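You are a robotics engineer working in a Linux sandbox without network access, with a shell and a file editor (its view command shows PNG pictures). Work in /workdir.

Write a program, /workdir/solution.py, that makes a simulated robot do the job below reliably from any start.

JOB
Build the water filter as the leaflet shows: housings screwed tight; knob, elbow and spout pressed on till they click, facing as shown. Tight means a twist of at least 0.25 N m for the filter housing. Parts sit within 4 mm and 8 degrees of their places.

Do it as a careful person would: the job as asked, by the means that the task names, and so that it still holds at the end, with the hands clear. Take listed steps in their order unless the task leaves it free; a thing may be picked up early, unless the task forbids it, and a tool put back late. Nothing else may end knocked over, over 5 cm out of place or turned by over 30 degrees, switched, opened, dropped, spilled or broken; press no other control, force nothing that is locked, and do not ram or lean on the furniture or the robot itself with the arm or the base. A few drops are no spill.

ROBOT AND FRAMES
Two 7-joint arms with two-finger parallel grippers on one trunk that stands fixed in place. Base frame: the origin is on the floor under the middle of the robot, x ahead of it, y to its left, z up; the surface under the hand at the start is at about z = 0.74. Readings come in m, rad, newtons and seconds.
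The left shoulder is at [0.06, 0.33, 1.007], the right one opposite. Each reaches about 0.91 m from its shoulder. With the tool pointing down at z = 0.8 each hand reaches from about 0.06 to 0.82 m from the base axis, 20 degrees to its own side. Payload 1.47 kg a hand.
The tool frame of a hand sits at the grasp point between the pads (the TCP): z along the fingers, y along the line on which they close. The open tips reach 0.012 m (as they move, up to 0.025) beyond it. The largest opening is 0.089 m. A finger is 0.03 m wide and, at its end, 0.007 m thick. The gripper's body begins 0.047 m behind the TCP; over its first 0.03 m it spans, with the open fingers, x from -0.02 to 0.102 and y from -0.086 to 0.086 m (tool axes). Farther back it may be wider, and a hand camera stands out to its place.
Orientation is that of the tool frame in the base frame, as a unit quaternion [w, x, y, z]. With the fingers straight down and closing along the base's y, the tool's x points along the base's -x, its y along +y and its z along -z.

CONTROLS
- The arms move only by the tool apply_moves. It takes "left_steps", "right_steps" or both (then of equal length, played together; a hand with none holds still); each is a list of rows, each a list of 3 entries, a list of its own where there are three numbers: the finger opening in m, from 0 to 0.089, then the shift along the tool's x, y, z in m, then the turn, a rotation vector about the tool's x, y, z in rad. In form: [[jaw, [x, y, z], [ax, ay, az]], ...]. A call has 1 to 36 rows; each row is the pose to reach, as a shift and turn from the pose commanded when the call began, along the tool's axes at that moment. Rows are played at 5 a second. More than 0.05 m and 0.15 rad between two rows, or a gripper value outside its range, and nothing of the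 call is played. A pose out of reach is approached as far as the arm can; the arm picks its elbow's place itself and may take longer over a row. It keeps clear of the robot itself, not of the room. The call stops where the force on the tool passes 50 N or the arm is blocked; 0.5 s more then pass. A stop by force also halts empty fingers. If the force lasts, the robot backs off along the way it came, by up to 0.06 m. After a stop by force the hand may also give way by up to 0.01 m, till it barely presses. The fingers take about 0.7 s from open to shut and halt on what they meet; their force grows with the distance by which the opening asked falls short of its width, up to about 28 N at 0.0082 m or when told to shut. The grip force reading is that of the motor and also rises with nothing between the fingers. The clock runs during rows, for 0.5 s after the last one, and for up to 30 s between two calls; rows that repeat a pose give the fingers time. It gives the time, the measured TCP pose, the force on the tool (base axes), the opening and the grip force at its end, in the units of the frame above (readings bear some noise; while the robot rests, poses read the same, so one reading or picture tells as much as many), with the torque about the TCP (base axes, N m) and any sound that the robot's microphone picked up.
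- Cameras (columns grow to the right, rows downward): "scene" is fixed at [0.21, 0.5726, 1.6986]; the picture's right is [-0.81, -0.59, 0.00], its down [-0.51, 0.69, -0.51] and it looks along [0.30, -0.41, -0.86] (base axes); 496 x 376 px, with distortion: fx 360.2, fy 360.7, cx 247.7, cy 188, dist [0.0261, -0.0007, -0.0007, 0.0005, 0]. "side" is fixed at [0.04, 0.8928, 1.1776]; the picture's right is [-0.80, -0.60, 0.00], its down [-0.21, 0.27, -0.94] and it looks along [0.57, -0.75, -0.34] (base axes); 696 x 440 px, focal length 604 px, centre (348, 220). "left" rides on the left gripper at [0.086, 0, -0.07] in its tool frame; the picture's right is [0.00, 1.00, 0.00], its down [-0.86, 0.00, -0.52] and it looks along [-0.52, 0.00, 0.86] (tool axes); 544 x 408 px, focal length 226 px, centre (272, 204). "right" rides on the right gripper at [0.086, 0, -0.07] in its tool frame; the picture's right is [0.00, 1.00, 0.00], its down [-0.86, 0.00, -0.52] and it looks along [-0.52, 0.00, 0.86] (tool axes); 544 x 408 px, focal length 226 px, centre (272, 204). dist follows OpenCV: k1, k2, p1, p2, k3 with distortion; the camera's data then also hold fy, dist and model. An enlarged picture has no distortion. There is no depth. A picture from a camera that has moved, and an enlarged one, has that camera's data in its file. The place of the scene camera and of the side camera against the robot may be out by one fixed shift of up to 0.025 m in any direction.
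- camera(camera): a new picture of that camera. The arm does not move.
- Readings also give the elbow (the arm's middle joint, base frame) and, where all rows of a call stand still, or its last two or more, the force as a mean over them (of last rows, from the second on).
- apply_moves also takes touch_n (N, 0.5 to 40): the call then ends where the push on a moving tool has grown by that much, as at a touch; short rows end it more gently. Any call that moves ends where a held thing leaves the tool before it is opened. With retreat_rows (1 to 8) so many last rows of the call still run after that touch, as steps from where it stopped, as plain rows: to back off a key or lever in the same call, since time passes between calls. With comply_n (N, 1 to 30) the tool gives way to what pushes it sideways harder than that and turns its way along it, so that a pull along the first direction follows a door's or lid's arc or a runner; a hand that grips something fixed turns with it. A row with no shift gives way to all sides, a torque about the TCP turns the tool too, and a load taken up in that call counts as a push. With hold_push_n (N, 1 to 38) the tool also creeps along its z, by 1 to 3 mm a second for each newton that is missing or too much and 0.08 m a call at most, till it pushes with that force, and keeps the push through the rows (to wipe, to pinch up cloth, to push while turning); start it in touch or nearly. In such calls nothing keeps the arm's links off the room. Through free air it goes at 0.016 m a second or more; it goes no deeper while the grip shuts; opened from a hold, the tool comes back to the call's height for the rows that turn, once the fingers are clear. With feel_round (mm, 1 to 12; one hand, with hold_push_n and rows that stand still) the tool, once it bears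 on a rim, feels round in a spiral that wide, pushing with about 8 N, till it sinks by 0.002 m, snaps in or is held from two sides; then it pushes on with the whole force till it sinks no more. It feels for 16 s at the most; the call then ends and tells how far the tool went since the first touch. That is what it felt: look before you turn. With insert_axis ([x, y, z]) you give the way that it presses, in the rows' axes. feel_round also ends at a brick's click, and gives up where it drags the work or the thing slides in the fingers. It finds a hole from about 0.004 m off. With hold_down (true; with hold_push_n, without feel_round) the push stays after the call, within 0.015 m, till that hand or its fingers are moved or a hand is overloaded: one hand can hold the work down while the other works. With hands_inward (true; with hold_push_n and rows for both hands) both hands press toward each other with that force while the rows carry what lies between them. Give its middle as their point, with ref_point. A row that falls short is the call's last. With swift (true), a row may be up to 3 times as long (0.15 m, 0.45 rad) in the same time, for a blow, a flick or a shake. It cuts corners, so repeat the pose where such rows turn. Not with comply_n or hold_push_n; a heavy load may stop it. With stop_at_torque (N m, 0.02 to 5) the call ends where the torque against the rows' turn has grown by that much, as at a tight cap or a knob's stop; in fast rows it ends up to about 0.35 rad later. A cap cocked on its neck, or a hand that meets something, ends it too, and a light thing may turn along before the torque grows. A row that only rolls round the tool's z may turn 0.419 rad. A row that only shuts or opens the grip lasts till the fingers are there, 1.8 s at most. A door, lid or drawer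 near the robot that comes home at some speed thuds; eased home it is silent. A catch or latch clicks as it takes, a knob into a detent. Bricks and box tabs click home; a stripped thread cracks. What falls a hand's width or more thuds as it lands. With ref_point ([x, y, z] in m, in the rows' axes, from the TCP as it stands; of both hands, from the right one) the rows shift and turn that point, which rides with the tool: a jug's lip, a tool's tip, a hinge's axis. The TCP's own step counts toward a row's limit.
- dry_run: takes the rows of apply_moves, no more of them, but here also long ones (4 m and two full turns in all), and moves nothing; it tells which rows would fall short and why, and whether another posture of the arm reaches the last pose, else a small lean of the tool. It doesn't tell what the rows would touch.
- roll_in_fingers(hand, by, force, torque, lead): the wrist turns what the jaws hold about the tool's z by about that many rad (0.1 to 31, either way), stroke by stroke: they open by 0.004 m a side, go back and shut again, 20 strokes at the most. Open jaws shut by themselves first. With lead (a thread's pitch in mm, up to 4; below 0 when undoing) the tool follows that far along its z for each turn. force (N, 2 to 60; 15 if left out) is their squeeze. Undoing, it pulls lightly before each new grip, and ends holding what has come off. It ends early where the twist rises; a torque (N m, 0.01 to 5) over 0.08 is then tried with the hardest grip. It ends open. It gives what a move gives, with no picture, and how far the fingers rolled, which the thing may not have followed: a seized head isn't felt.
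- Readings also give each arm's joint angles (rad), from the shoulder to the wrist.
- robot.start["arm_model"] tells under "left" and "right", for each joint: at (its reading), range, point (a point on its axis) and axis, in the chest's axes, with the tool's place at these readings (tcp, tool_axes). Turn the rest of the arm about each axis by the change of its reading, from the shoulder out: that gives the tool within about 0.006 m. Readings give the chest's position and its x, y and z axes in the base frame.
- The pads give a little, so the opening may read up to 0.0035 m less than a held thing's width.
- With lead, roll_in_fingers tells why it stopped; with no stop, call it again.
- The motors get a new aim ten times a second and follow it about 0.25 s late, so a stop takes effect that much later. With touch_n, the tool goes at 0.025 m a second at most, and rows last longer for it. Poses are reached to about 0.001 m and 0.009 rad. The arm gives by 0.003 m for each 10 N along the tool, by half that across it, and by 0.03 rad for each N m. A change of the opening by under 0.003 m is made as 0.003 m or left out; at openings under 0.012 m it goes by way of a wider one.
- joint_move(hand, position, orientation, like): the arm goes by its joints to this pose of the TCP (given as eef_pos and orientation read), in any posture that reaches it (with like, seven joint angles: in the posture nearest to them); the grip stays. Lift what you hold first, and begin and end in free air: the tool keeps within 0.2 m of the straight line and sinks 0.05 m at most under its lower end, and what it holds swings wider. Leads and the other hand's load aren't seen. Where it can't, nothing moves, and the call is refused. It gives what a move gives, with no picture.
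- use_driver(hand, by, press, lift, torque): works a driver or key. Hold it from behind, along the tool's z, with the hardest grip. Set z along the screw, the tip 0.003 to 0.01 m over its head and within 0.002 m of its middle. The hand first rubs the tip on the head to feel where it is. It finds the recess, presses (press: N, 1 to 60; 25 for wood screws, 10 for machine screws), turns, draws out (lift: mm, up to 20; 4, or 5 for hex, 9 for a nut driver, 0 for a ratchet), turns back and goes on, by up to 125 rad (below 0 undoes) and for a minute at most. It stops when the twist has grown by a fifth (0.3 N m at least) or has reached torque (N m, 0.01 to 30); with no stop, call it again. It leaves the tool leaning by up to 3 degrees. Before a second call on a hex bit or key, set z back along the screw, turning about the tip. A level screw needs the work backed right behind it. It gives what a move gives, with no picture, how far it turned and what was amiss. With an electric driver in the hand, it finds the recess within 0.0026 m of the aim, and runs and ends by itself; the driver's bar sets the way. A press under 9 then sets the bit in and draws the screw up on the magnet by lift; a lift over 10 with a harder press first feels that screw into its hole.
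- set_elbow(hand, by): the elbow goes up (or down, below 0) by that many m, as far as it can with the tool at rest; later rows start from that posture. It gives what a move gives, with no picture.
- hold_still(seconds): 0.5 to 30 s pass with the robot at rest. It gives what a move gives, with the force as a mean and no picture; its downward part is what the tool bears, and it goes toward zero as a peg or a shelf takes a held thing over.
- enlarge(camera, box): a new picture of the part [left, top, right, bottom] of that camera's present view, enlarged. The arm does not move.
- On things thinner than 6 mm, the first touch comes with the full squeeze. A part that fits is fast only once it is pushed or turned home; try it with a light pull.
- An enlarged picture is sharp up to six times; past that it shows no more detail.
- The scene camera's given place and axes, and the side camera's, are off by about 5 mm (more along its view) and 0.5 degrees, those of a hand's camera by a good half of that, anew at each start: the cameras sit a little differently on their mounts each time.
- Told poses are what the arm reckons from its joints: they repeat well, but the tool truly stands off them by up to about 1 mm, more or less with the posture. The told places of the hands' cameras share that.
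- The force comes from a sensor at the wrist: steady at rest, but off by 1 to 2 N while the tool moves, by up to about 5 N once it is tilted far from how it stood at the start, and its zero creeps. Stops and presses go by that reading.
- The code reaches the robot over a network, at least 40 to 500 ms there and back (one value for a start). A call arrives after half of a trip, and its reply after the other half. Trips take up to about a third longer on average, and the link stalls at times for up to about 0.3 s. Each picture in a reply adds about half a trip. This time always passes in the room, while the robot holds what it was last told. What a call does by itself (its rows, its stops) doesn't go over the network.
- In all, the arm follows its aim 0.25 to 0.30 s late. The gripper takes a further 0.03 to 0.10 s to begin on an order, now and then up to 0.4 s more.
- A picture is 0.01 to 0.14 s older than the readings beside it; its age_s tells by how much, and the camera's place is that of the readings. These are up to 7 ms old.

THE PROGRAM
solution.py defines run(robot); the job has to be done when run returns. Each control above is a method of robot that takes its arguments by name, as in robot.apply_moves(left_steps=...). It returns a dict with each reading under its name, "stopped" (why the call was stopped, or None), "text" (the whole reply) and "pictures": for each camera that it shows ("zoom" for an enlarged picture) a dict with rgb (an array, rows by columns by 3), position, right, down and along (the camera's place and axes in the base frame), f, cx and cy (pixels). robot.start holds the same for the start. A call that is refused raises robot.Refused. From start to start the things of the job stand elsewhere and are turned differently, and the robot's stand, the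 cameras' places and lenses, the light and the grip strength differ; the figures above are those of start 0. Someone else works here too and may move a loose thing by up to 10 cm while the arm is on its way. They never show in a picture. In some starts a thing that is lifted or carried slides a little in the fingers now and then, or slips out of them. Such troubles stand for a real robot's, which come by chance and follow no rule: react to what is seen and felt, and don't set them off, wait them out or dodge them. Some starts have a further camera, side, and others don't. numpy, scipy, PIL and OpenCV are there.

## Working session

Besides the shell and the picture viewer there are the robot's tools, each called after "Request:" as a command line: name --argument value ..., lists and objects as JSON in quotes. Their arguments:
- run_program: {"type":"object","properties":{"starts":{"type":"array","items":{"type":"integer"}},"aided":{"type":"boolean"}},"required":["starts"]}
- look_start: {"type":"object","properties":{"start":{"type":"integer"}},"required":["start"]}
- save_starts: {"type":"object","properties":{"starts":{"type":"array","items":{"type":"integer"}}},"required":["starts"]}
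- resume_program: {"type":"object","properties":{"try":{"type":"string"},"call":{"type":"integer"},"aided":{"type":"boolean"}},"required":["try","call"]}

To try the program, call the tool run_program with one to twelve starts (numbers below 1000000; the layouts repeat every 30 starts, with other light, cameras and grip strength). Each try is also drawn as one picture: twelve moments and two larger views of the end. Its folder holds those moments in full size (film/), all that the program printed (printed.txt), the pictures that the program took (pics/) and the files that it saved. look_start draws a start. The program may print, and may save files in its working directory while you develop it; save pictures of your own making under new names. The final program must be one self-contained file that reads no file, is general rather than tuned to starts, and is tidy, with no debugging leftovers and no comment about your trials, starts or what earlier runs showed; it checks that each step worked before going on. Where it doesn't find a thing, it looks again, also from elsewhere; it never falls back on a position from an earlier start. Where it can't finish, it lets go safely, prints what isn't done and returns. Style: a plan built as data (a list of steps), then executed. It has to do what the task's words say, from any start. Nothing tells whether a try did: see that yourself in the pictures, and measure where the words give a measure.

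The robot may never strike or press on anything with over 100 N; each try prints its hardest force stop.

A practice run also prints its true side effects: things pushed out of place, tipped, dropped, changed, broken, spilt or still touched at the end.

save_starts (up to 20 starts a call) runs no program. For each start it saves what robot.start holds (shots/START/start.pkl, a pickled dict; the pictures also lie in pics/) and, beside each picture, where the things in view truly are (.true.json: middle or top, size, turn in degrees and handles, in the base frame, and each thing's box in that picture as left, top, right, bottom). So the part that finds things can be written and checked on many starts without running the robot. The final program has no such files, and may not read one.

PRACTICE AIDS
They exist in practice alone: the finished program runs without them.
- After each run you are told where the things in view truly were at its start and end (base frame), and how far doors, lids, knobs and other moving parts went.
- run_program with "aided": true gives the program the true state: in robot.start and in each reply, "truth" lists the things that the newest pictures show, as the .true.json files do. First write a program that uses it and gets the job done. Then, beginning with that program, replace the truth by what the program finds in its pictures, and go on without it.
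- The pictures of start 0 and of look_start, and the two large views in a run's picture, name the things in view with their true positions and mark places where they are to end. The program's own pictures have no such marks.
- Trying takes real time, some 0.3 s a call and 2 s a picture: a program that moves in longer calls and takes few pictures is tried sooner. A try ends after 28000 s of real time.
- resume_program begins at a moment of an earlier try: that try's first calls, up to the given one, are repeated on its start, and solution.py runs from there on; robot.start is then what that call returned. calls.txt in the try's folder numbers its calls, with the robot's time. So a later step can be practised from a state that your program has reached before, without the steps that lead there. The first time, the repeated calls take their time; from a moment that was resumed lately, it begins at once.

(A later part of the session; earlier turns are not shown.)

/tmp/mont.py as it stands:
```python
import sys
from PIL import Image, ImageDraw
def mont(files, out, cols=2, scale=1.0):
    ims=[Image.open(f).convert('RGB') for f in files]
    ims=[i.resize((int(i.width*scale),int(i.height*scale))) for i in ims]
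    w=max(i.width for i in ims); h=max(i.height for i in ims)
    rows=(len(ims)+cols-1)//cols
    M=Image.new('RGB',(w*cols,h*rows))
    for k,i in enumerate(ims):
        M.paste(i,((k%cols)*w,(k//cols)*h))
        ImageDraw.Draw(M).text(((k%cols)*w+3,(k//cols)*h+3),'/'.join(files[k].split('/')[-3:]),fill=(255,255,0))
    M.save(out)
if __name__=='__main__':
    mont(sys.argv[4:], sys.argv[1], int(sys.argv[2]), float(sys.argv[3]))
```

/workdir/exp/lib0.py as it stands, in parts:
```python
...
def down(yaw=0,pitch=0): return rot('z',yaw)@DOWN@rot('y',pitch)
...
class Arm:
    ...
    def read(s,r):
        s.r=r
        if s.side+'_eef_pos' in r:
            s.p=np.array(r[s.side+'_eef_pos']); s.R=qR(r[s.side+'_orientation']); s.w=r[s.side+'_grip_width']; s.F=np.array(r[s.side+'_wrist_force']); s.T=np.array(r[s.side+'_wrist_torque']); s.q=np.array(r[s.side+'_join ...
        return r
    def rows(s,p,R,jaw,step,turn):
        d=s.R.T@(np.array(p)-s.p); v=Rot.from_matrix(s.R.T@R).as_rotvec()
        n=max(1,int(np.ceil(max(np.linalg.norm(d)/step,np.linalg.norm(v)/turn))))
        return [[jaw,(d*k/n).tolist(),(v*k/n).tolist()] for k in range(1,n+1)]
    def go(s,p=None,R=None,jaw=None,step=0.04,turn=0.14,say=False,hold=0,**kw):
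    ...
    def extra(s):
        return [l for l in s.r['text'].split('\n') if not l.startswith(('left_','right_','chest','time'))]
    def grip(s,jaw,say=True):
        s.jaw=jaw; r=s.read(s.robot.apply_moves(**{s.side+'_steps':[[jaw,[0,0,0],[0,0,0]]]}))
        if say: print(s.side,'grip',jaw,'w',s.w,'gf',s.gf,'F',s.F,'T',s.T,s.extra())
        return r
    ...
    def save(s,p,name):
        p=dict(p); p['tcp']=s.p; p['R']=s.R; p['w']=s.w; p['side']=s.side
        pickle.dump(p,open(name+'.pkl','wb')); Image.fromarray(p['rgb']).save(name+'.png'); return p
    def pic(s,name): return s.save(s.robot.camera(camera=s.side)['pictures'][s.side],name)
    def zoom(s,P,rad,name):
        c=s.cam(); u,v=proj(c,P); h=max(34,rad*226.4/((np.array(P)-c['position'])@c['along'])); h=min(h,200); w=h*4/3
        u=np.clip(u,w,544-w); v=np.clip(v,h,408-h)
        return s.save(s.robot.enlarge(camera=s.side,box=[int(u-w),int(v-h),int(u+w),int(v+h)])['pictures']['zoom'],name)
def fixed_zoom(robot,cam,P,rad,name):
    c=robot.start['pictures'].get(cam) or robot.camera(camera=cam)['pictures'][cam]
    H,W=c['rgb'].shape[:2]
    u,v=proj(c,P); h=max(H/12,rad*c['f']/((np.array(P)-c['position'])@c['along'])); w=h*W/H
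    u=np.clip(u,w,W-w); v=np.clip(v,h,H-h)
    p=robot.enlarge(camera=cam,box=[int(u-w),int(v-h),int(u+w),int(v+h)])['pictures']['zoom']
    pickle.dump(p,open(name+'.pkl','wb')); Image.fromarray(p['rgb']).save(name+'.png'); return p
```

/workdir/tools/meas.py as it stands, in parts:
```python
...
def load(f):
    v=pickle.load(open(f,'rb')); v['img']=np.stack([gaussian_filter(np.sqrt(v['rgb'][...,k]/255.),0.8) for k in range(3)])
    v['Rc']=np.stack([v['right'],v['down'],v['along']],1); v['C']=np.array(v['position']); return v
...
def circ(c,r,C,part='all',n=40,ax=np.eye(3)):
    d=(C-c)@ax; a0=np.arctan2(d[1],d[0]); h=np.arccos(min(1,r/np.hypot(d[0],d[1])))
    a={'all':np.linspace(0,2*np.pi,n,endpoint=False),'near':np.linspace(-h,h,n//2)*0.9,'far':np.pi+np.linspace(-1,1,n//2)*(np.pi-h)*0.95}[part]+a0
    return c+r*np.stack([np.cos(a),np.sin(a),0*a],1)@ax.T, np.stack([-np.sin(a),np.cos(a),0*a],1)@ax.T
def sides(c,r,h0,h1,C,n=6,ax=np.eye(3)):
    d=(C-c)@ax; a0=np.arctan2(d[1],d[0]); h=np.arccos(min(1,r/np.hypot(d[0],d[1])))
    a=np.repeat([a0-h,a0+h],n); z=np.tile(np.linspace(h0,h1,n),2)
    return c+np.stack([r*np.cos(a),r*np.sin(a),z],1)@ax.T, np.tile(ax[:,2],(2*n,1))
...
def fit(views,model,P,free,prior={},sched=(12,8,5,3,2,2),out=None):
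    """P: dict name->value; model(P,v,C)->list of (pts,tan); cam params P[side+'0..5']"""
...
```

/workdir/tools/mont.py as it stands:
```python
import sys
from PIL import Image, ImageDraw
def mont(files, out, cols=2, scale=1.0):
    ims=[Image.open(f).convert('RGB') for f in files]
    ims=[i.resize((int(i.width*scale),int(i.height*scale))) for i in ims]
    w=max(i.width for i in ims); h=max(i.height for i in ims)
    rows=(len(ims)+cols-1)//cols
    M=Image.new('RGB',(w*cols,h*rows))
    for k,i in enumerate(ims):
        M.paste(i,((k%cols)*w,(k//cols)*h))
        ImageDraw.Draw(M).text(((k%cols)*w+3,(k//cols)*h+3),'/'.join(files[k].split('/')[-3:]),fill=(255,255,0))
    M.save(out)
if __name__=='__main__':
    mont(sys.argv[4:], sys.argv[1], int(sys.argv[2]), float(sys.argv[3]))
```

```bash
cd /workdir; cat > tools/meas_base.py <<'EOF'
import sys; sys.path.insert(0,'/workdir/tools')
from meas import *
V=[]
for n in 'L0 L1 L2 L3 R0 R1 R2 R3'.split():
    v=load(f'runs/005_start0/{n}.pkl'); v['name']=n; V.append(v)
for n in 'neck1 inlet stem seat outlet'.split():
    v=load(f'runs/004_start0/{n}.pkl'); v['name']='Z'; V.append(v)
P=dict(x=0.565,y=0.045,a=0,zt=0.77,hx=0.072,hy=0.16,nx=0.025,ny=0.036,sp=0.083,nr=0.0235,ni=0.021,nh=0.016,ix=-0.044,iy=0.135,ox=0.033,oy=-0.125,pr=0.012,pi=0.006,ph=0.016,sx=-0.045,sy=-0.047,sr=0.01,cx=-0.039,cy=-0.125,cr=0.031,ci=0.029,ch=0.005,gr=0.006,gh=0.02,sh=0.016,st=0.003)
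def model(P,v,C):
    R=Rot.from_rotvec([0,0,P['a']]).as_matrix(); o=np.array([P['x'],P['y'],P['zt']]); W=lambda x,y,z=0:o+R@[x,y,z]
    m=[]; C0=v['C']
    for k in(-1,0,1):
        y=P['ny']+k*P['sp']
        m+=[circ(W(P['nx'],y,P['nh']),P['nr'],C0,'far'),circ(W(P['nx'],y),P['nr'],C0,'near'),sides(W(P['nx'],y),P['nr'],0.002,0.013,C0,4)]
    for x,y in((P['ix'],P['iy']),(P['ox'],P['oy'])):
        m+=[circ(W(x,y,P['ph']),P['pr'],C0,'far'),circ(W(x,y),P['pr'],C0,'near'),sides(W(x,y),P['pr'],0.002,0.013,C0,4),circ(W(x,y,P['ph']-0.001),P['pi'],C0,'all',20)]
    m+=[circ(W(P['sx'],P['sy'],0.001),P['sr'],C0,'near'),circ(W(P['sx'],P['sy'],0.002),P['sr'],C0,'far'),circ(W(P['cx'],P['cy'],P['ch']),P['cr'],C0,'far'),circ(W(P['cx'],P['cy'],0),P['cr'],C0,'near')]
    return m
cams=[s+str(k) for s in('left','right') for k in range(6)]
prior={k:(0,0.003 if k[-1] in '012' else 0.005) for k in cams}
free='x y zt a sp nr nh ix iy ox oy pr pi ph sx sy sr cx cy cr ch'.split()
P=fit(V[:8],model,P,['x','y','a']+cams,prior,sched=(14,10,8))
P=fit(V[:8],model,P,free+cams,prior,sched=(8,6,4,3,2))
print({k:round(float(x)*1000,2) for k,x in P.items()})
vo=[n+'_'+str(k) for n in 'L0 L1 L2 L3 R0 R1 R2 R3 Z'.split() for k in range(6)]
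prior.update({k:(0,0.0004 if k[-1] in '012' else 0.001) for k in vo})
P=fit(V,model,P,free+cams+vo,prior,sched=(10,5,3,2),out='/tmp/m1.png')
print({k:round(float(x)*1000,2) for k,x in P.items()})
pickle.dump(P,open('/tmp/baseP.pkl','wb'))
EOF
time python3 tools/meas_base.py; python3 -c "
from PIL import Image
a=Image.open('/tmp/m1.png'); b=Image.new('RGB',(1632,816)); b.paste(a.crop((0,0,1632,408)),(0,0)); b.paste(a.crop((0,1224,1632,1632)),(0,408)); b.save('/tmp/m1.png')"
```

```text
median abs res 1.480655578432304
median abs res 0.4337262549857976
{'x': 565.28, 'y': 47.74, 'a': -15.99, 'zt': 771.87, 'hx': 72.0, 'hy': 160.0, 'nx': 25.0, 'ny': 36.0, 'sp': 85.11, 'nr': 21.64, 'ni': 21.0, 'nh': 14.44, 'ix': -46.12, 'iy': 136.12, 'ox': 34.97, 'oy': -128.89, 'pr': 11.66, 'pi': 5.79, 'ph': 17.44, 'sx': -45.93, 'sy': -48.64, 'sr': 9.73, 'cx': -35.18, 'cy': -131.36, 'cr': 31.01, 'ci': 29.0, 'ch': 2.59, 'gr': 6.0, 'gh': 20.0, 'sh': 16.0, 'st': 3.0, 'left0': 2.94, 'left1': 1.08, 'left2': -6.56, 'left3': -2.68, 'left4': -5.4, 'left5': 12.28, 'right0': -5.08, 'right1': -2.87, 'right2': 1.6, 'right3': -8.46, 'right4': 10.8, 'right5': 17.66}
median abs res 0.2549526787725581
{'x': 564.85, 'y': 47.38, 'a': 0.87, 'zt': 773.57, 'hx': 72.0, 'hy': 160.0, 'nx': 25.0, 'ny': 36.0, 'sp': 84.9, 'nr': 21.78, 'ni': 21.0, 'nh': 14.66, 'ix': -45.89, 'iy': 135.71, 'ox': 34.88, 'oy': -128.63, 'pr': 11.7, 'pi': 5.81, 'ph': 17.56, 'sx': -45.86, 'sy': -48.64, 'sr': 9.45, 'cx': -35.01, 'cy': -131.25, 'cr': 30.55, 'ci': 29.0, 'ch': 3.16, 'gr': 6.0, 'gh': 20.0, 'sh': 16.0, 'st': 3.0, 'left0': 2.35, 'left1': 1.93, 'left2': -7.45, 'left3': -0.77, 'left4': 0.85, 'left5': -2.97, 'right0': -0.45, 'right1': 0.88, 'right2': 1.41, 'right3': 2.0, 'right4': 3.09, 'right5': -1.48, 'L0_0': -0.02, 'L0_1': -0.06, 'L0_2':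 0.04, 'L0_3': 0.64, 'L0_4': -0.37, 'L0_5': 0.25, 'L1_0': -0.09, 'L1_1': 0.04, 'L1_2': -0.19, 'L1_3': -0.24, 'L1_4': 0.34, 'L1_5': -0.24, 'L2_0': -0.06, 'L2_1': 0.16, 'L2_2': -0.32, 'L2_3': 0.65, 'L2_4': 0.95, 'L2_5': -0.47, 'L3_0': 0.08, 'L3_1': 0.04, 'L3_2': 0.12, 'L3_3': -0.52, 'L3_4': 0.05, 'L3_5': -0.11, 'R0_0': -0.04, 'R0_1': -0.08, 'R0_2': 0.09, 'R0_3': -0.15, 'R0_4': 0.07, 'R0_5': 0.44, 'R1_0': 0.22, 'R1_1': 0.02, 'R1_2': -0.01, 'R1_3': 0.58, 'R1_4': 0.19, 'R1_5': -0.15, 'R2_0': -0.07, 'R2_1': 0.34, 'R2_2': 0.12, 'R2_3': -0.51, 'R2_4': -5.71, 'R2_5': -0.32, 'R3_0': -1.96, 'R3_1': -0.95, 'R3_2': -0.31, 'R3_3': 0.21, 'R3_4': -0.06, 'R3_5': 0.03, 'Z_0': 0.12, 'Z_1': -0.14, 'Z_2': 0.49, 'Z_3': -2.6, 'Z_4': -0.67, 'Z_5': 1.14}
real	1m6.938s
user	1m17.974s
sys	0m0.305s
```

View /tmp/m1.png

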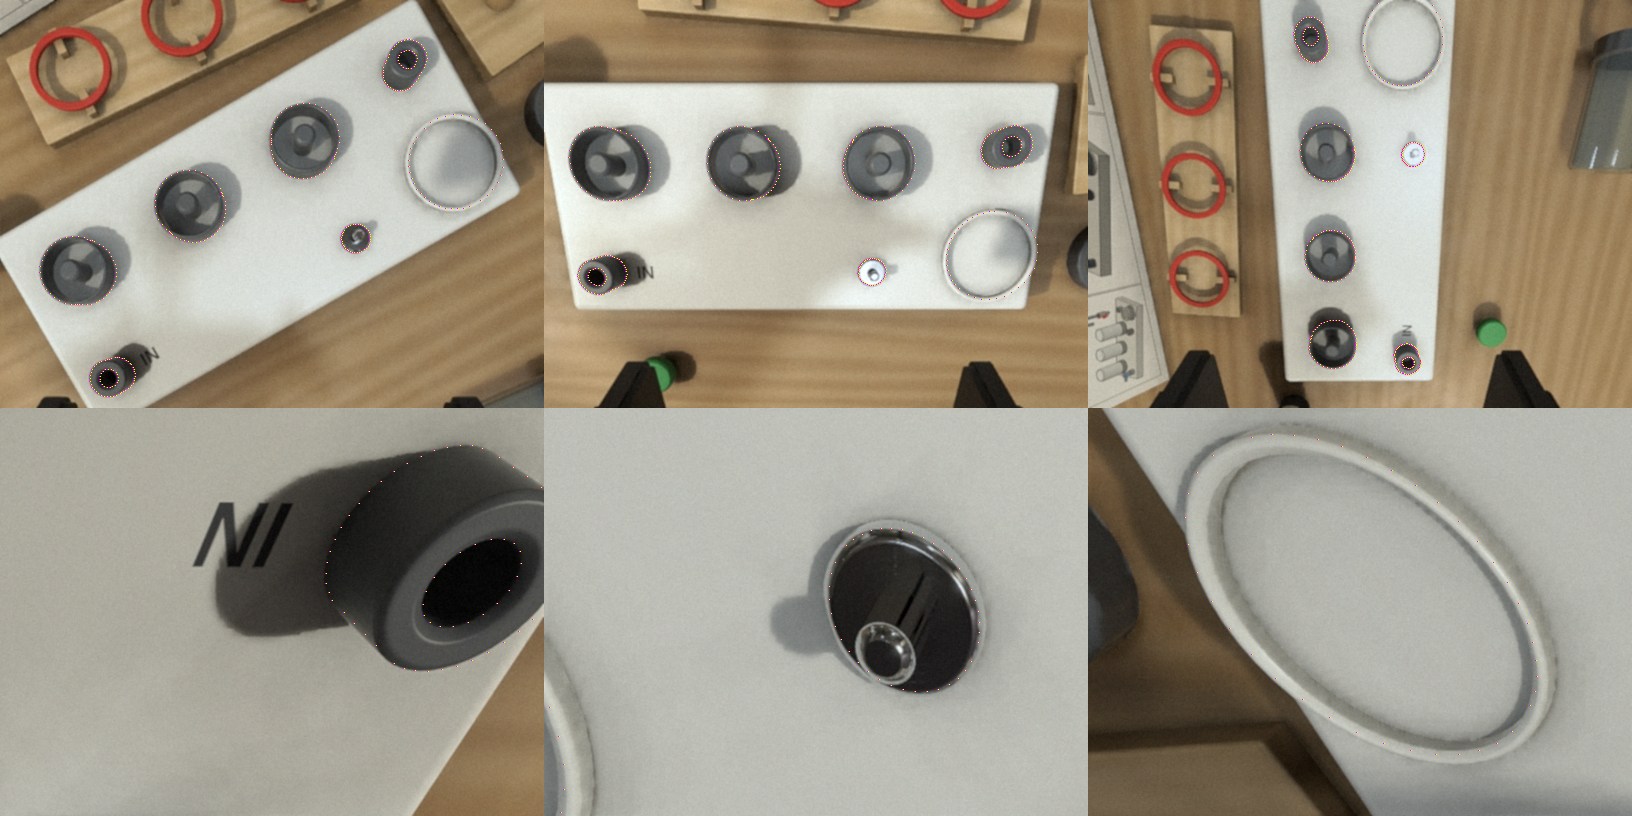

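```bash
cd /workdir; cat >> exp/lib0.py <<'EOF'
def tip(w): return 0.0253-0.055+np.sqrt(0.055**2-(w/2-0.009)**2)
def _extra(s):
    return [l[:260] for l in s.r['text'].split('\n') if not l.startswith(('left_','right_','chest','time')) and 'joints allow' not in l and not l.startswith('stopped')]
Arm.extra=_extra
def show(A,tag): print(tag,'p',A.p,'w',A.w,'gf',A.gf,'F',A.F,'T',A.T,'stop',(A.r['stopped'] or '')[:90],A.extra())
def at(A,p,R=None,**kw):
    A.go(p,R,**kw); A.go(p,R)
def touch(A,dz,n=4,step=0.002):
    A.read(A.robot.apply_moves(**{A.side+'_steps':A.rows(A.p+[0,0,-dz],A.R,A.jaw,step,0.1)[:36]},touch_n=n)); show(A,'touch')
B=np.array([0.5649+0.025,0.0474+0.036,0.774])
EOF
cat > exp/e3.py <<'EOF'
def run(robot):
    L=Arm(robot,'left'); R=Arm(robot,'right')
    N=B+[0,-0.085,0]
    L.go([0.4,0.42,1.0],down(20))
    R.go([0.53,0.06,0.95],down(0),jaw=0.02); R.go([0.53,0.06,0.81]); touch(R,0.03); print('base top',R.p[2]-tip(0.02)); R.go([0.53,0.06,0.9])
    R.go([0.66,-0.06,0.88],down(-4),jaw=0.066); at(R,[0.705,-0.06,0.81]); R.zoom([0.705,-0.06,0.762],0.05,'ring_hover')
    R.go([0.705,-0.06,0.762-0.005+tip(0.055)],step=0.02)
    for j in (0.058,0.055,0.052,0.049): R.grip(j); R.zoom([0.705,-0.06,0.762],0.04,'ring_%d'%(j*1000))
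    R.grip(0.053)
    R.go([0.70,-0.06,0.84],say=True); at(R,N+[0,0,0.05]); R.zoom(N+[0,0,0.02],0.04,'ring_over'); touch(R,0.04); R.grip(0.066); R.go(N+[0,0,0.09]); R.zoom(N,0.04,'ring_done')
    R.go([0.4,-0.4,1.0],down(-20))
    L.go([0.56,0.388,0.87],down(30),jaw=0.06); at(L,[0.56,0.388,0.81]); L.grip(0.0); L.go([0.56,0.388,0.92],say=True); L.go(N+[0,0,0.13],down(0)); at(L,N+[0,0,0.10]); L.zoom(N+[0,0,0.04],0.06,'cart_over'); touch(L,0.04); L.grip(0.05); L.go(N+[0,0,0.16])
    L.go([0.43,0.169,0.9]); at(L,[0.43,0.169,0.747+tip(0.03)]); L.grip(0); L.go([0.43,0.169,0.9],say=True); at(L,N+[0,0,0.115]); L.zoom(N+[0,0,0.08],0.03,'plug_over');touch(L,0.04); touch(L,0.01,12); L.grip(0.045); L.go(N+[0,0,0.18]); fixed_zoom(robot,'side',N+[0,0,0.04],0.06,'plug_done')
    L.go([0.4,0.42,1.0],down(20))
    R.go([0.525,-0.185,1.0],down(0),jaw=0.075); at(R,[0.525,-0.185,0.835]); R.grip(0); R.go([0.525,-0.185,0.98],say=True); at(R,N+[0,0,0.2]); R.zoom(N+[0,0,0.12],0.08,'house_over'); at(R,N+[0,0,0.125],step=0.01); touch(R,0.04); fixed_zoom(robot,'side',N+[0,0,0.04],0.06,'house_on')
EOF
cat exp/lib0.py exp/e3.py > solution.py
```

```text
(no output)
```

Request:
run_program --starts '[0]'

```text
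start 0: the program ran to its end; ended at 104 s after 66 calls; force stops 0; side effects: wf bell0 is still touched; picture: runs/006_start0/film.png
truly, at the start (base frame, m): sealing ring middle [0.717, 0.11, 0.762], turned -94.0 degrees; white cartridge middle [0.474, 0.524, 0.777], turned 176.0 degrees; end plug middle [0.429, 0.314, 0.749], turned 124.0 degrees; sealing ring middle [0.711, 0.025, 0.762], turned -94.0 degrees; black cartridge middle [0.638, 0.265, 0.777], turned -27.0 degrees; end plug middle [0.43, 0.169, 0.749], turned 24.0 degrees; sealing ring middle [0.705, -0.06, 0.762], turned -94.0 degrees; blue cartridge middle [0.56, 0.388, 0.777], turned 143.0 degrees; end plug middle [0.752, 0.371, 0.749], turned -52.0 degrees; drip cup middle [0.831, 0.449, 0.75], turned 58.0 degrees; drip grate middle [0.601, 0.532, 0.747], turned 105.0 degrees; filter housing middle [0.525, -0.185, 0.789], turned -90.0 degrees; filter housing middle [0.351, -0.035, 0.767], turned 85.0 degrees; filter housing middle [0.329, -0.185, 0.767], turned -130.0 degrees; tap knob middle [0.765, -0.244, 0.749], turned 132.0 degrees; inlet elbow middle [0.449, -0.351, 0.748], turned -37.0 degrees
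truly, at the end (base frame, m): sealing ring middle [0.717, 0.11, 0.762], turned -94.0 degrees; white cartridge middle [0.474, 0.524, 0.777], turned 176.0 degrees; end plug middle [0.429, 0.314, 0.749], turned 124.0 degrees; sealing ring middle [0.711, 0.025, 0.762], turned -94.0 degrees; black cartridge middle [0.638, 0.265, 0.777], turned -27.0 degrees; end plug middle [0.59, -0.001, 0.847], turned 24.0 degrees; sealing ring middle [0.699, -0.063, 0.762], turned -94.0 degrees; blue cartridge middle [0.59, -0.001, 0.809], turned 113.0 degrees; end plug middle [0.752, 0.371, 0.749], turned -52.0 degrees; drip cup middle [0.831, 0.449, 0.75], turned 58.0 degrees; drip grate middle [0.601, 0.532, 0.747], turned 105.0 degrees; filter housing middle [0.591, -0.002, 0.836], turned -90.0 degrees; filter housing middle [0.351, -0.035, 0.767], turned 85.0 degrees; filter housing middle [0.329, -0.185, 0.767], turned -130.0 degrees; tap knob middle [0.765, -0.244, 0.749], turned 132.0 degrees; inlet elbow middle [0.449, -0.351, 0.748], turned -37.0 degrees
touch p [0.5308 0.0611 0.7975] w 0.0195 gf 0.2 F [-0.1 -0.1  0.3] T [ 0.   -0.02  0.  ] stop stopped in row 9 (right hand): the force on the tool changed by as much as was asked; the  []
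base top 0.7722090916605299
right grip 0.058 w 0.0579 gf 0.0 F [ 0.  -0.2  0.1] T [0.02 0.   0.  ] []
right grip 0.055 w 0.0555 gf 0.2 F [ 0.  -0.1  0.1] T [0.02 0.01 0.  ] []
right grip 0.052 w 0.0519 gf 1.1 F [ 0.  -0.3  0.4] T [ 0.04 -0.01  0.  ] []
right grip 0.049 w 0.0492 gf 1.2 F [ 0.  -0.2  0.1] T [0.02 0.   0.  ] []
right grip 0.053 w 0.0531 gf 0.7 F [-0.6 -0.2  1.4] T [0.03 0.   0.  ] []
right go [ 0.7  -0.06  0.84] -> [ 0.7003 -0.0605  0.8404] w 0.0528 gf 0.0 F [0.  0.1 0.4] T [-0.01  0.   -0.01] stop None [] real 2.1
touch p [ 0.5898 -0.0014  0.7945] w 0.0528 gf 0.1 F [-0.2 -0.3  0.6] T [0.01 0.   0.01] stop stopped in row 19 (right hand): the force on the tool changed by as much as was asked; the []
right grip 0.066 w 0.0657 gf 0.0 F [0. 0. 0.] T [0. 0. 0.] []
left grip 0.0 w 0.0348 gf 28.1 F [0.1 0.1 0.6] T [0.   0.02 0.  ] []
left go [0.56  0.388 0.92 ] -> [0.5598 0.3878 0.92  ] w 0.0348 gf 28.3 F [-0.2  0.2 -0.8] T [-0.03 -0.03  0.  ] stop None [] real 3.1
touch p [ 0.5898 -0.0011  0.8418] w 0.0348 gf 27.5 F [0.  0.6 0.2] T [-0.01  0.02  0.01] stop stopped in row 20 (left hand): the force on the tool changed by as much as was asked; the  []
left grip 0.05 w 0.0501 gf 0.0 F [0.4 0.2 0.2] T [-0.03  0.05  0.01] []
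left grip 0 w 0.03 gf 27.8 F [ 0.3 -0.1  0.9] T [0.   0.04 0.  ] []
left go [0.43  0.169 0.9  ] -> [0.4295 0.1696 0.9002] w 0.03 gf 28.1 F [-0.1  0.3  0.2] T [-0.04 -0.03  0.  ] stop None [] real 2.5
touch p [ 0.5905 -0.0014  0.8712] w 0.03 gf 28.2 F [0.5 0.7 0.9] T [0.01 0.01 0.01] stop stopped in row 13 (left hand): the force on the tool changed by as much as was asked; the  []
touch p [ 0.5906 -0.0015  0.8712] w 0.03 gf 27.9 F [0.5 0.5 1.5] T [0.08 0.06 0.01] stop stopped in row 6 (left hand): the force on the tool changed by as much as was asked; the c []
left grip 0.045 w 0.0447 gf 0.1 F [0.2 0.  0.4] T [0.01 0.02 0.  ] []
right grip 0 w 0.0519 gf 28.3 F [-0.1 -0.1  0.1] T [0.01 0.   0.01] []
right go [ 0.525 -0.185  0.98 ] -> [ 0.5254 -0.1841  0.9806] w 0.0519 gf 28.1 F [ 0.2  0.1 -0.7] T [-0.01  0.03  0.01] stop None [] real 3.1
touch p [ 0.5906 -0.0004  0.8799] w 0.0519 gf 27.0 F [ 0.3  1.8 -3.9] T [0.05 0.01 0.  ] stop stopped in row 12 (right hand): the force on the tool changed by as much as was asked; the []
```

```bash
cd /workdir; cd $(ls -d runs/* | tail -1); pwd; cat printed.txt | cut -c1-300 | head -22; tail -1 calls.txt; python3 ../../tools/mont.py /tmp/m1.png 4 0.7 ring_55.png ring_49.png ring_over.png ring_done.png cart_over.png plug_over.png plug_done.png house_on.png
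```

```text
/workdir/runs/006_start0
touch p [0.5308 0.0611 0.7975] w 0.0195 gf 0.2 F [-0.1 -0.1  0.3] T [ 0.   -0.02  0.  ] stop stopped in row 9 (right hand): the force on the tool changed by as much as was asked; the  []
base top 0.7722090916605299
right grip 0.058 w 0.0579 gf 0.0 F [ 0.  -0.2  0.1] T [0.02 0.   0.  ] []
right grip 0.055 w 0.0555 gf 0.2 F [ 0.  -0.1  0.1] T [0.02 0.01 0.  ] []
right grip 0.052 w 0.0519 gf 1.1 F [ 0.  -0.3  0.4] T [ 0.04 -0.01  0.  ] []
right grip 0.049 w 0.0492 gf 1.2 F [ 0.  -0.2  0.1] T [0.02 0.   0.  ] []
right grip 0.053 w 0.0531 gf 0.7 F [-0.6 -0.2  1.4] T [0.03 0.   0.  ] []
right go [ 0.7  -0.06  0.84] -> [ 0.7003 -0.0605  0.8404] w 0.0528 gf 0.0 F [0.  0.1 0.4] T [-0.01  0.   -0.01] stop None [] real 2.1
touch p [ 0.5898 -0.0014  0.7945] w 0.0528 gf 0.1 F [-0.2 -0.3  0.6] T [0.01 0.   0.01] stop stopped in row 19 (right hand): the force on the tool changed by as much as was asked; the []
right grip 0.066 w 0.0657 gf 0.0 F [0. 0. 0.] T [0. 0. 0.] []
left grip 0.0 w 0.0348 gf 28.1 F [0.1 0.1 0.6] T [0.   0.02 0.  ] []
left go [0.56  0.388 0.92 ] -> [0.5598 0.3878 0.92  ] w 0.0348 gf 28.3 F [-0.2  0.2 -0.8] T [-0.03 -0.03  0.  ] stop None [] real 3.1
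touch p [ 0.5898 -0.0011  0.8418] w 0.0348 gf 27.5 F [0.  0.6 0.2] T [-0.01  0.02  0.01] stop stopped in row 20 (left hand): the force on the tool changed by as much as was asked; the  []
left grip 0.05 w 0.0501 gf 0.0 F [0.4 0.2 0.2] T [-0.03  0.05  0.01] []
left grip 0 w 0.03 gf 27.8 F [ 0.3 -0.1  0.9] T [0.   0.04 0.  ] []
left go [0.43  0.169 0.9  ] -> [0.4295 0.1696 0.9002] w 0.03 gf 28.1 F [-0.1  0.3  0.2] T [-0.04 -0.03  0.  ] stop None [] real 2.5
touch p [ 0.5905 -0.0014  0.8712] w 0.03 gf 28.2 F [0.5 0.7 0.9] T [0.01 0.01 0.01] stop stopped in row 13 (left hand): the force on the tool changed by as much as was asked; the  []
touch p [ 0.5906 -0.0015  0.8712] w 0.03 gf 27.9 F [0.5 0.5 1.5] T [0.08 0.06 0.01] stop stopped in row 6 (left hand): the force on the tool changed by as much as was asked; the c []
left grip 0.045 w 0.0447 gf 0.1 F [0.2 0.  0.4] T [0.01 0.02 0.  ] []
right grip 0 w 0.0519 gf 28.3 F [-0.1 -0.1  0.1] T [0.01 0.   0.01] []
right go [ 0.525 -0.185  0.98 ] -> [ 0.5254 -0.1841  0.9806] w 0.0519 gf 28.1 F [ 0.2  0.1 -0.7] T [-0.01  0.03  0.01] stop None [] real 3.1
touch p [ 0.5906 -0.0004  0.8799] w 0.0519 gf 27.0 F [ 0.3  1.8 -3.9] T [0.05 0.01 0.  ] stop stopped in row 12 (right hand): the force on the tool changed by as much as was asked; the []
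66 103.7 s enlarge
```

View /tmp/m1.png

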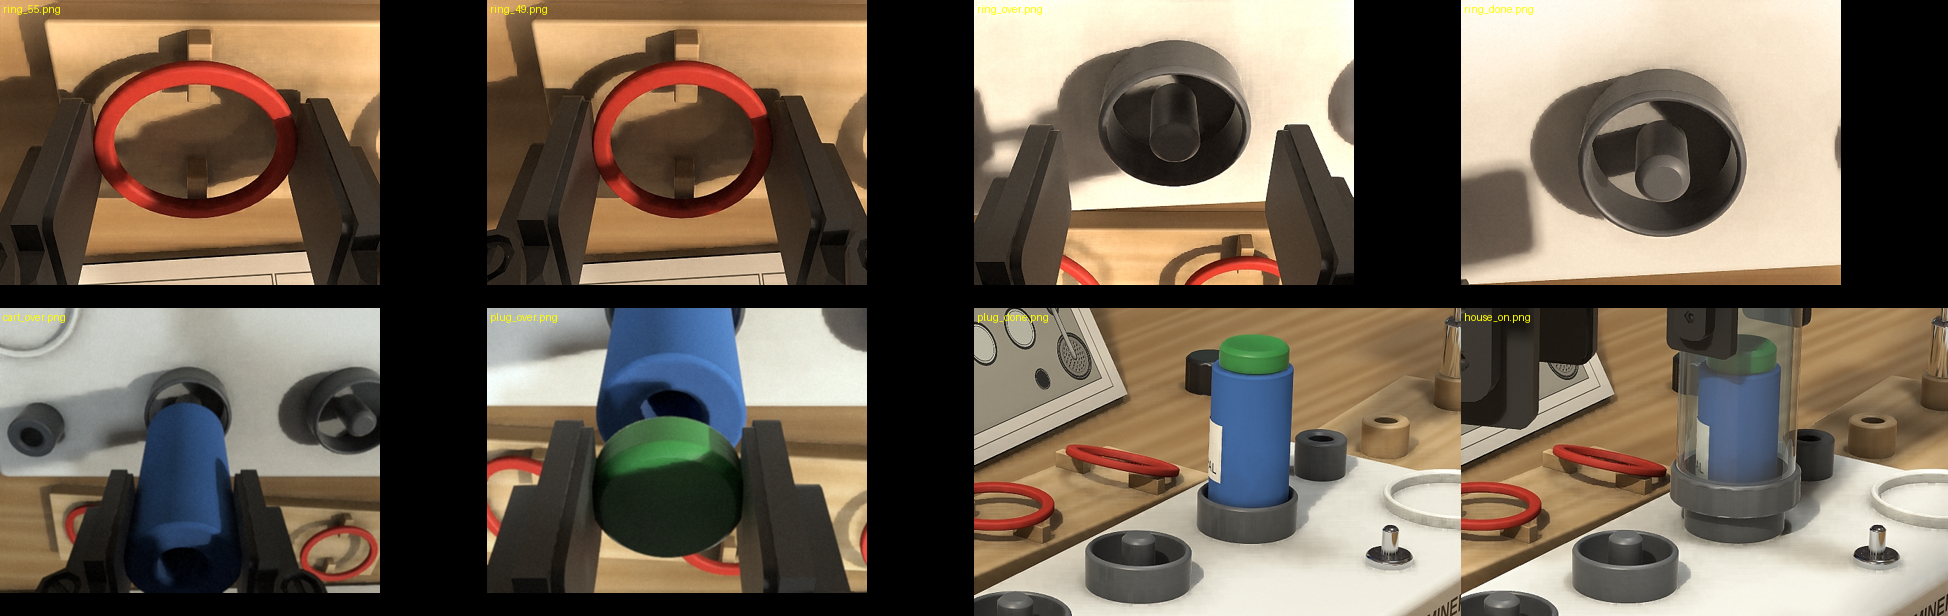

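```bash
cd /workdir
cat > exp/e4.py <<'EOF'
def run(robot):
    r0=robot.hold_still(seconds=0.5); robot.start.update({k:v for k,v in r0.items() if k!='pictures'})
    L=Arm(robot,'left'); R=Arm(robot,'right'); R.jaw=0
    N=B+[0,-0.085,0]
    show(R,'start')
    for k in range(8):
        rows=[[0,[0,0,0.003*0.3*i/6.283],[0,0,0.3*i]] for i in range(1,6)]
        R.read(robot.apply_moves(right_steps=rows,stop_at_torque=0.15,hold_push_n=4)); show(R,'turn')
        if R.r['stopped']: break
        if k==2:
            R.grip(0.062,False); R.read(robot.apply_moves(right_steps=[[0.062,[0,0,0],[0,0,-0.375*i]] for i in range(1,13)])); R.grip(0,False)
    print(R.r['stopped'])
    fixed_zoom(robot,'side',N+[0,0,0.04],0.06,'house_on')
    R.read(robot.roll_in_fingers(hand='right',by=3,force=25,torque=0.35,lead=3)); print(R.r['text'][-500:]); show(R,'roll')
    fixed_zoom(robot,'side',N+[0,0,0.04],0.06,'house_on2')
    R.jaw=0.07; R.go(R.p+[0,0,0.1])
EOF
cat exp/lib0.py exp/e4.py > solution.py
```

```text
(no output)
```

Request:
resume_program --try "006_start0" --call 65

```text
start 0: the program ran to its end; ended at 150 s after 18 calls; force stops 0; side effects: none; picture: runs/007_start0/film.png
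truly, at the start (base frame, m): sealing ring middle [0.717, 0.11, 0.762], turned -94.0 degrees; white cartridge middle [0.474, 0.524, 0.777], turned 176.0 degrees; end plug middle [0.429, 0.314, 0.749], turned 124.0 degrees; sealing ring middle [0.711, 0.025, 0.762], turned -94.0 degrees; black cartridge middle [0.638, 0.265, 0.777], turned -27.0 degrees; end plug middle [0.43, 0.169, 0.749], turned 24.0 degrees; sealing ring middle [0.705, -0.06, 0.762], turned -94.0 degrees; blue cartridge middle [0.56, 0.388, 0.777], turned 143.0 degrees; end plug middle [0.752, 0.371, 0.749], turned -52.0 degrees; drip cup middle [0.831, 0.449, 0.75], turned 58.0 degrees; drip grate middle [0.601, 0.532, 0.747], turned 105.0 degrees; filter housing middle [0.525, -0.185, 0.789], turned -90.0 degrees; filter housing middle [0.351, -0.035, 0.767], turned 85.0 degrees; filter housing middle [0.329, -0.185, 0.767], turned -130.0 degrees; tap knob middle [0.765, -0.244, 0.749], turned 132.0 degrees; inlet elbow middle [0.449, -0.351, 0.748], turned -37.0 degrees
truly, at the end (base frame, m): sealing ring middle [0.717, 0.11, 0.762], turned -94.0 degrees; white cartridge middle [0.474, 0.524, 0.777], turned 176.0 degrees; end plug middle [0.429, 0.314, 0.749], turned 124.0 degrees; sealing ring middle [0.711, 0.025, 0.762], turned -94.0 degrees; black cartridge middle [0.638, 0.265, 0.777], turned -27.0 degrees; end plug middle [0.59, -0.001, 0.847], turned 24.0 degrees; sealing ring middle [0.699, -0.063, 0.762], turned -94.0 degrees; blue cartridge middle [0.59, -0.001, 0.809], turned 113.0 degrees; end plug middle [0.752, 0.371, 0.749], turned -52.0 degrees; drip cup middle [0.831, 0.449, 0.75], turned 58.0 degrees; drip grate middle [0.601, 0.532, 0.747], turned 105.0 degrees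; filter housing middle [0.59, -0.001, 0.828], turned -102.0 degrees; filter housing middle [0.351, -0.035, 0.767], turned 85.0 degrees; filter housing middle [0.329, -0.185, 0.767], turned -130.0 degrees; tap knob middle [0.765, -0.244, 0.749], turned 132.0 degrees; inlet elbow middle [0.449, -0.351, 0.748], turned -37.0 degrees
start p [ 0.5902 -0.0012  0.8817] w 0.0519 gf 27.6 F [-0.1  0.5 -0.7] T [ 0.07 -0.02  0.  ] stop  []
turn p [ 0.5899 -0.001   0.8792] w 0.0519 gf 27.3 F [-1.3 -0.7  3.9] T [-0.03  0.03  0.04] stop  []
turn p [ 0.5895 -0.0007  0.8786] w 0.0519 gf 27.7 F [-1.5  0.5  3.4] T [-0.05  0.05  0.02] stop  []
turn p [ 0.5899 -0.0002  0.8777] w 0.0519 gf 27.6 F [-1.2  1.4  2.1] T [-0.02  0.04  0.  ] stop  []
turn p [ 0.5899 -0.0007  0.8758] w 0.0507 gf 27.9 F [-2.7  0.9  4.5] T [-0.05  0.06  0.02] stop  []
turn p [ 0.5899 -0.0006  0.8749] w 0.0507 gf 27.4 F [-2.8  0.   4.7] T [-0.05  0.06  0.03] stop  []
turn p [ 0.5899 -0.0007  0.8742] w 0.0507 gf 27.3 F [-3.7  0.5  4.3] T [-0.06  0.07  0.02] stop  []
turn p [ 0.5898 -0.0008  0.8738] w 0.0507 gf 27.6 F [-1.   3.3  1.8] T [-0.06  0.06  0.03] stop  ['right hand out of reach, approached as far as the arm can: row 3 (row 3: joint 1, 7 at its end (1 is at the shoulder); short by 0.0 m and 0.122 rad)']
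turn p [ 0.5898 -0.0008  0.8738] w 0.0507 gf 27.9 F [-1.1  3.4  2. ] T [-0.08  0.05  0.04] stop  ['right hand out of reach, approached as far as the arm can: row 1 (row 1: joint 1, 7 at its end (1 is at the shoulder); short by 0.0 m and 0.297 rad)']
None
ight_eef_pos: [0.5896, -0.0007, 0.8724]
right_orientation: [-0.002, 0.999, 0.049, -0.001]
right_wrist_force: [0.3, 0.1, 0.0]
right_mean force: [0.22, 0.13, 0.03]
right_wrist_torque: [-0.01, 0.05, 0.0]
right_grip_width: 0.0645
right_gripper_force: 0.0
right_joint angles: [2.932, -1.051, -1.881, 1.401, -0.993, 1.391, 0.958]
right_elbow: [0.3269, -0.3351, 1.1391]
chest position: [0.0001, -0.0002, 1.007]
chest axes: [[1.0, 0.0, 0.0], [0.0, 1.0, 0.0], [0.0, 0.0, 1.0]]
fingers rolled: 3.002
strokes: 3
roll p [ 0.5896 -0.0007  0.8724] w 0.0645 gf 0.0 F [0.3 0.1 0. ] T [-0.01  0.05  0.  ] stop  ['fingers rolled: 3.002', 'strokes: 3']
```

```bash
cd /workdir; cat >> exp/lib0.py <<'EOF'
def look(A,c,yaw,pitch,dist,name,rad=0.13):
    Rr=down(yaw,pitch); al=Rr@[-0.5185,0,0.8551]; dn=Rr@[-0.8551,0,-0.5185]
    p=np.array(c)-dist*(al-0.1*dn)-Rr@[0.086,0,-0.07]
    A.go(p,Rr); A.go(p,Rr); A.zoom(c,rad,name)
EOF
cat > exp/e5.py <<'EOF'
def run(robot):
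    L=Arm(robot,'left'); R=Arm(robot,'right')
    N=B+[0,-0.085,-0.002]
    L.go([0.4,0.42,1.0],down(20))
    c=[0.565,0.04,0.78]; S=[0.6,-0.27,0.84]; E=[0.449,-0.351,0.748]
    R.go([0.4,-0.3,1.1],down(-90)); 
    look(R,S,-90,45,0.36,'S0'); look(R,S,-150,45,0.36,'S1'); look(R,E,-180,30,0.2,'E0',0.03); look(R,[0.34,-0.11,0.77],-180,10,0.3,'H0',0.1); R.go([0.45,-0.2,1.1],down(-150,30))
    look(R,c,-150,30,0.3,'R0'); R.pic('F0'); look(R,c,-180,15,0.25,'R1'); look(R,c,-90,15,0.3,'R2',0.17); R.zoom([0.7,0.02,0.76],0.08,'K0'); look(R,c,0,0,0.25,'R3'); R.zoom([0.7,0.02,0.76],0.08,'K1');R.zoom([0.525,-0.185,0.79],0.07,'H1')
    R.go([0.5,-0.2,1.1]); look(R,S,-20,-10,0.36,'S2'); look(R,E,-40,0,0.2,'E1',0.03)
    for j in (0.089,0.056,0.03):
        R.grip(j,False); R.zoom(R.p+R.R@[0,0,0.01],0.045,'F%d'%(j*1000))
    R.go([0.45,-0.2,1.05],down(0)); R.go([0.6,-0.06,1.0]);R.go([0.66,-0.06,0.88],down(-4),jaw=0.066); at(R,[0.705,-0.06,0.81]); 
    R.go([0.705,-0.06,0.762-0.007+tip(0.055)],step=0.02)
    R.grip(0.051); R.go(R.p+[0,0,0.015],step=0.003); show(R,'lift'); R.zoom(R.p+[0,0,-0.015],0.04,'ring_a'); R.go([0.70,-0.06,0.84],step=0.02); show(R,'lift')
    at(R,N+[0,0,0.05]); R.zoom(N+[0,0,0.03],0.04,'ring_over'); touch(R,0.04); R.zoom(N,0.04,'ring_down'); R.grip(0.066,False); R.go(N+[0,0,0.09]); R.zoom(N,0.04,'ring_done')
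    R.go([0.525,-0.185,1.0],down(0),jaw=0.075); R.go([0.525,-0.185,0.835]); R.grip(0,False); R.go([0.525,-0.185,0.98]); R.go(N+[0,0,0.2]); at(R,N+[0,0,0.125]); touch(R,0.04)
    R.grip(0.066,False); R.go(R.p,down(-120))
    for k in range(3):
        R.read(robot.roll_in_fingers(hand='right',by=[12.5,15,2][k],force=25,torque=[0.3,0.3,0.45][k],lead=4)); show(R,'roll')
    fixed_zoom(robot,'side',N+[0,0,0.02],0.04,'house_on2')
    R.jaw=0.07; R.go(R.p+[0,0,0.1])
EOF
cat exp/lib0.py exp/e5.py > solution.py
```

```text
(no output)
```

Request:
run_program --starts '[0]'

```text
start 0: the program ran to its end; ended at 188 s after 77 calls; force stops 0; side effects: none; picture: runs/008_start0/film.png
truly, at the start (base frame, m): sealing ring middle [0.717, 0.11, 0.762], turned -94.0 degrees; white cartridge middle [0.474, 0.524, 0.777], turned 176.0 degrees; end plug middle [0.429, 0.314, 0.749], turned 124.0 degrees; sealing ring middle [0.711, 0.025, 0.762], turned -94.0 degrees; black cartridge middle [0.638, 0.265, 0.777], turned -27.0 degrees; end plug middle [0.43, 0.169, 0.749], turned 24.0 degrees; sealing ring middle [0.705, -0.06, 0.762], turned -94.0 degrees; blue cartridge middle [0.56, 0.388, 0.777], turned 143.0 degrees; end plug middle [0.752, 0.371, 0.749], turned -52.0 degrees; drip cup middle [0.831, 0.449, 0.75], turned 58.0 degrees; drip grate middle [0.601, 0.532, 0.747], turned 105.0 degrees; filter housing middle [0.525, -0.185, 0.789], turned -90.0 degrees; filter housing middle [0.351, -0.035, 0.767], turned 85.0 degrees; filter housing middle [0.329, -0.185, 0.767], turned -130.0 degrees; tap knob middle [0.765, -0.244, 0.749], turned 132.0 degrees; inlet elbow middle [0.449, -0.351, 0.748], turned -37.0 degrees
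truly, at the end (base frame, m): sealing ring middle [0.717, 0.11, 0.762], turned -94.0 degrees; white cartridge middle [0.474, 0.524, 0.777], turned 176.0 degrees; end plug middle [0.429, 0.314, 0.749], turned 124.0 degrees; sealing ring middle [0.711, 0.025, 0.762], turned -94.0 degrees; black cartridge middle [0.638, 0.265, 0.777], turned -27.0 degrees; end plug middle [0.43, 0.169, 0.749], turned 24.0 degrees; sealing ring middle [0.704, -0.06, 0.762], turned -94.0 degrees; blue cartridge middle [0.56, 0.388, 0.777], turned 143.0 degrees; end plug middle [0.752, 0.371, 0.749], turned -52.0 degrees; drip cup middle [0.831, 0.449, 0.75], turned 58.0 degrees; drip grate middle [0.601, 0.532, 0.747], turned 105.0 degrees; filter housing middle [0.59, -0.001, 0.825], turned -88.0 degrees; filter housing middle [0.351, -0.035, 0.767], turned 85.0 degrees; filter housing middle [0.329, -0.185, 0.767], turned -130.0 degrees; tap knob middle [0.765, -0.244, 0.749], turned 132.0 degrees; inlet elbow middle [0.449, -0.351, 0.748], turned -37.0 degrees
right grip 0.051 w 0.0513 gf 0.8 F [0.1 0.2 0.8] T [-0.01  0.03  0.  ] []
lift p [ 0.7044 -0.0598  0.7926] w 0.0507 gf 0.0 F [0.1 0.3 0. ] T [-0.03  0.02  0.  ] stop  []
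lift p [ 0.6996 -0.0599  0.8393] w 0.0507 gf 0.0 F [ 0.1 -0.3 -0.2] T [0.03 0.01 0.  ] stop  []
touch p [ 0.5909 -0.0005  0.7948] w 0.0507 gf 0.0 F [-0.1 -0.6  0.9] T [0.06 0.01 0.01] stop stopped in row 17 (right hand): the force on the tool changed by as much as was asked; the []
touch p [ 0.5892 -0.0001  0.8808] w 0.0519 gf 27.9 F [-0.9  1.5  0.2] T [0.03 0.04 0.02] stop stopped in row 10 (right hand): the force on the tool changed by as much as was asked; the []
roll p [ 0.5902 -0.0002  0.8763] w 0.0651 gf 0.0 F [ 0.1 -0.1  0. ] T [0.02 0.   0.  ] stop  ['fingers rolled: 12.497', 'strokes: 5']
roll p [ 0.5899 -0.0005  0.8745] w 0.0657 gf 0.0 F [0.3 0.  0. ] T [-0.01  0.05  0.  ] stop the twist at the wrist rose to the torque asked for ['fingers rolled: 5.76', 'strokes: 4']
roll p [0.5898 0.     0.8748] w 0.0651 gf 0.1 F [0.1 0.  0.2] T [0.   0.01 0.01] stop the twist at the wrist rose to the torque asked for ['fingers rolled: 0.017', 'strokes: 2']
```

```bash
cd /workdir; cd $(ls -d runs/* | tail -1); pwd; python3 ../../tools/mont.py /tmp/m1.png 4 0.7 ring_a.png ring_over.png ring_down.png house_on2.png S0.png S1.png S2.png F56.png
```

```text
/workdir/runs/008_start0
```

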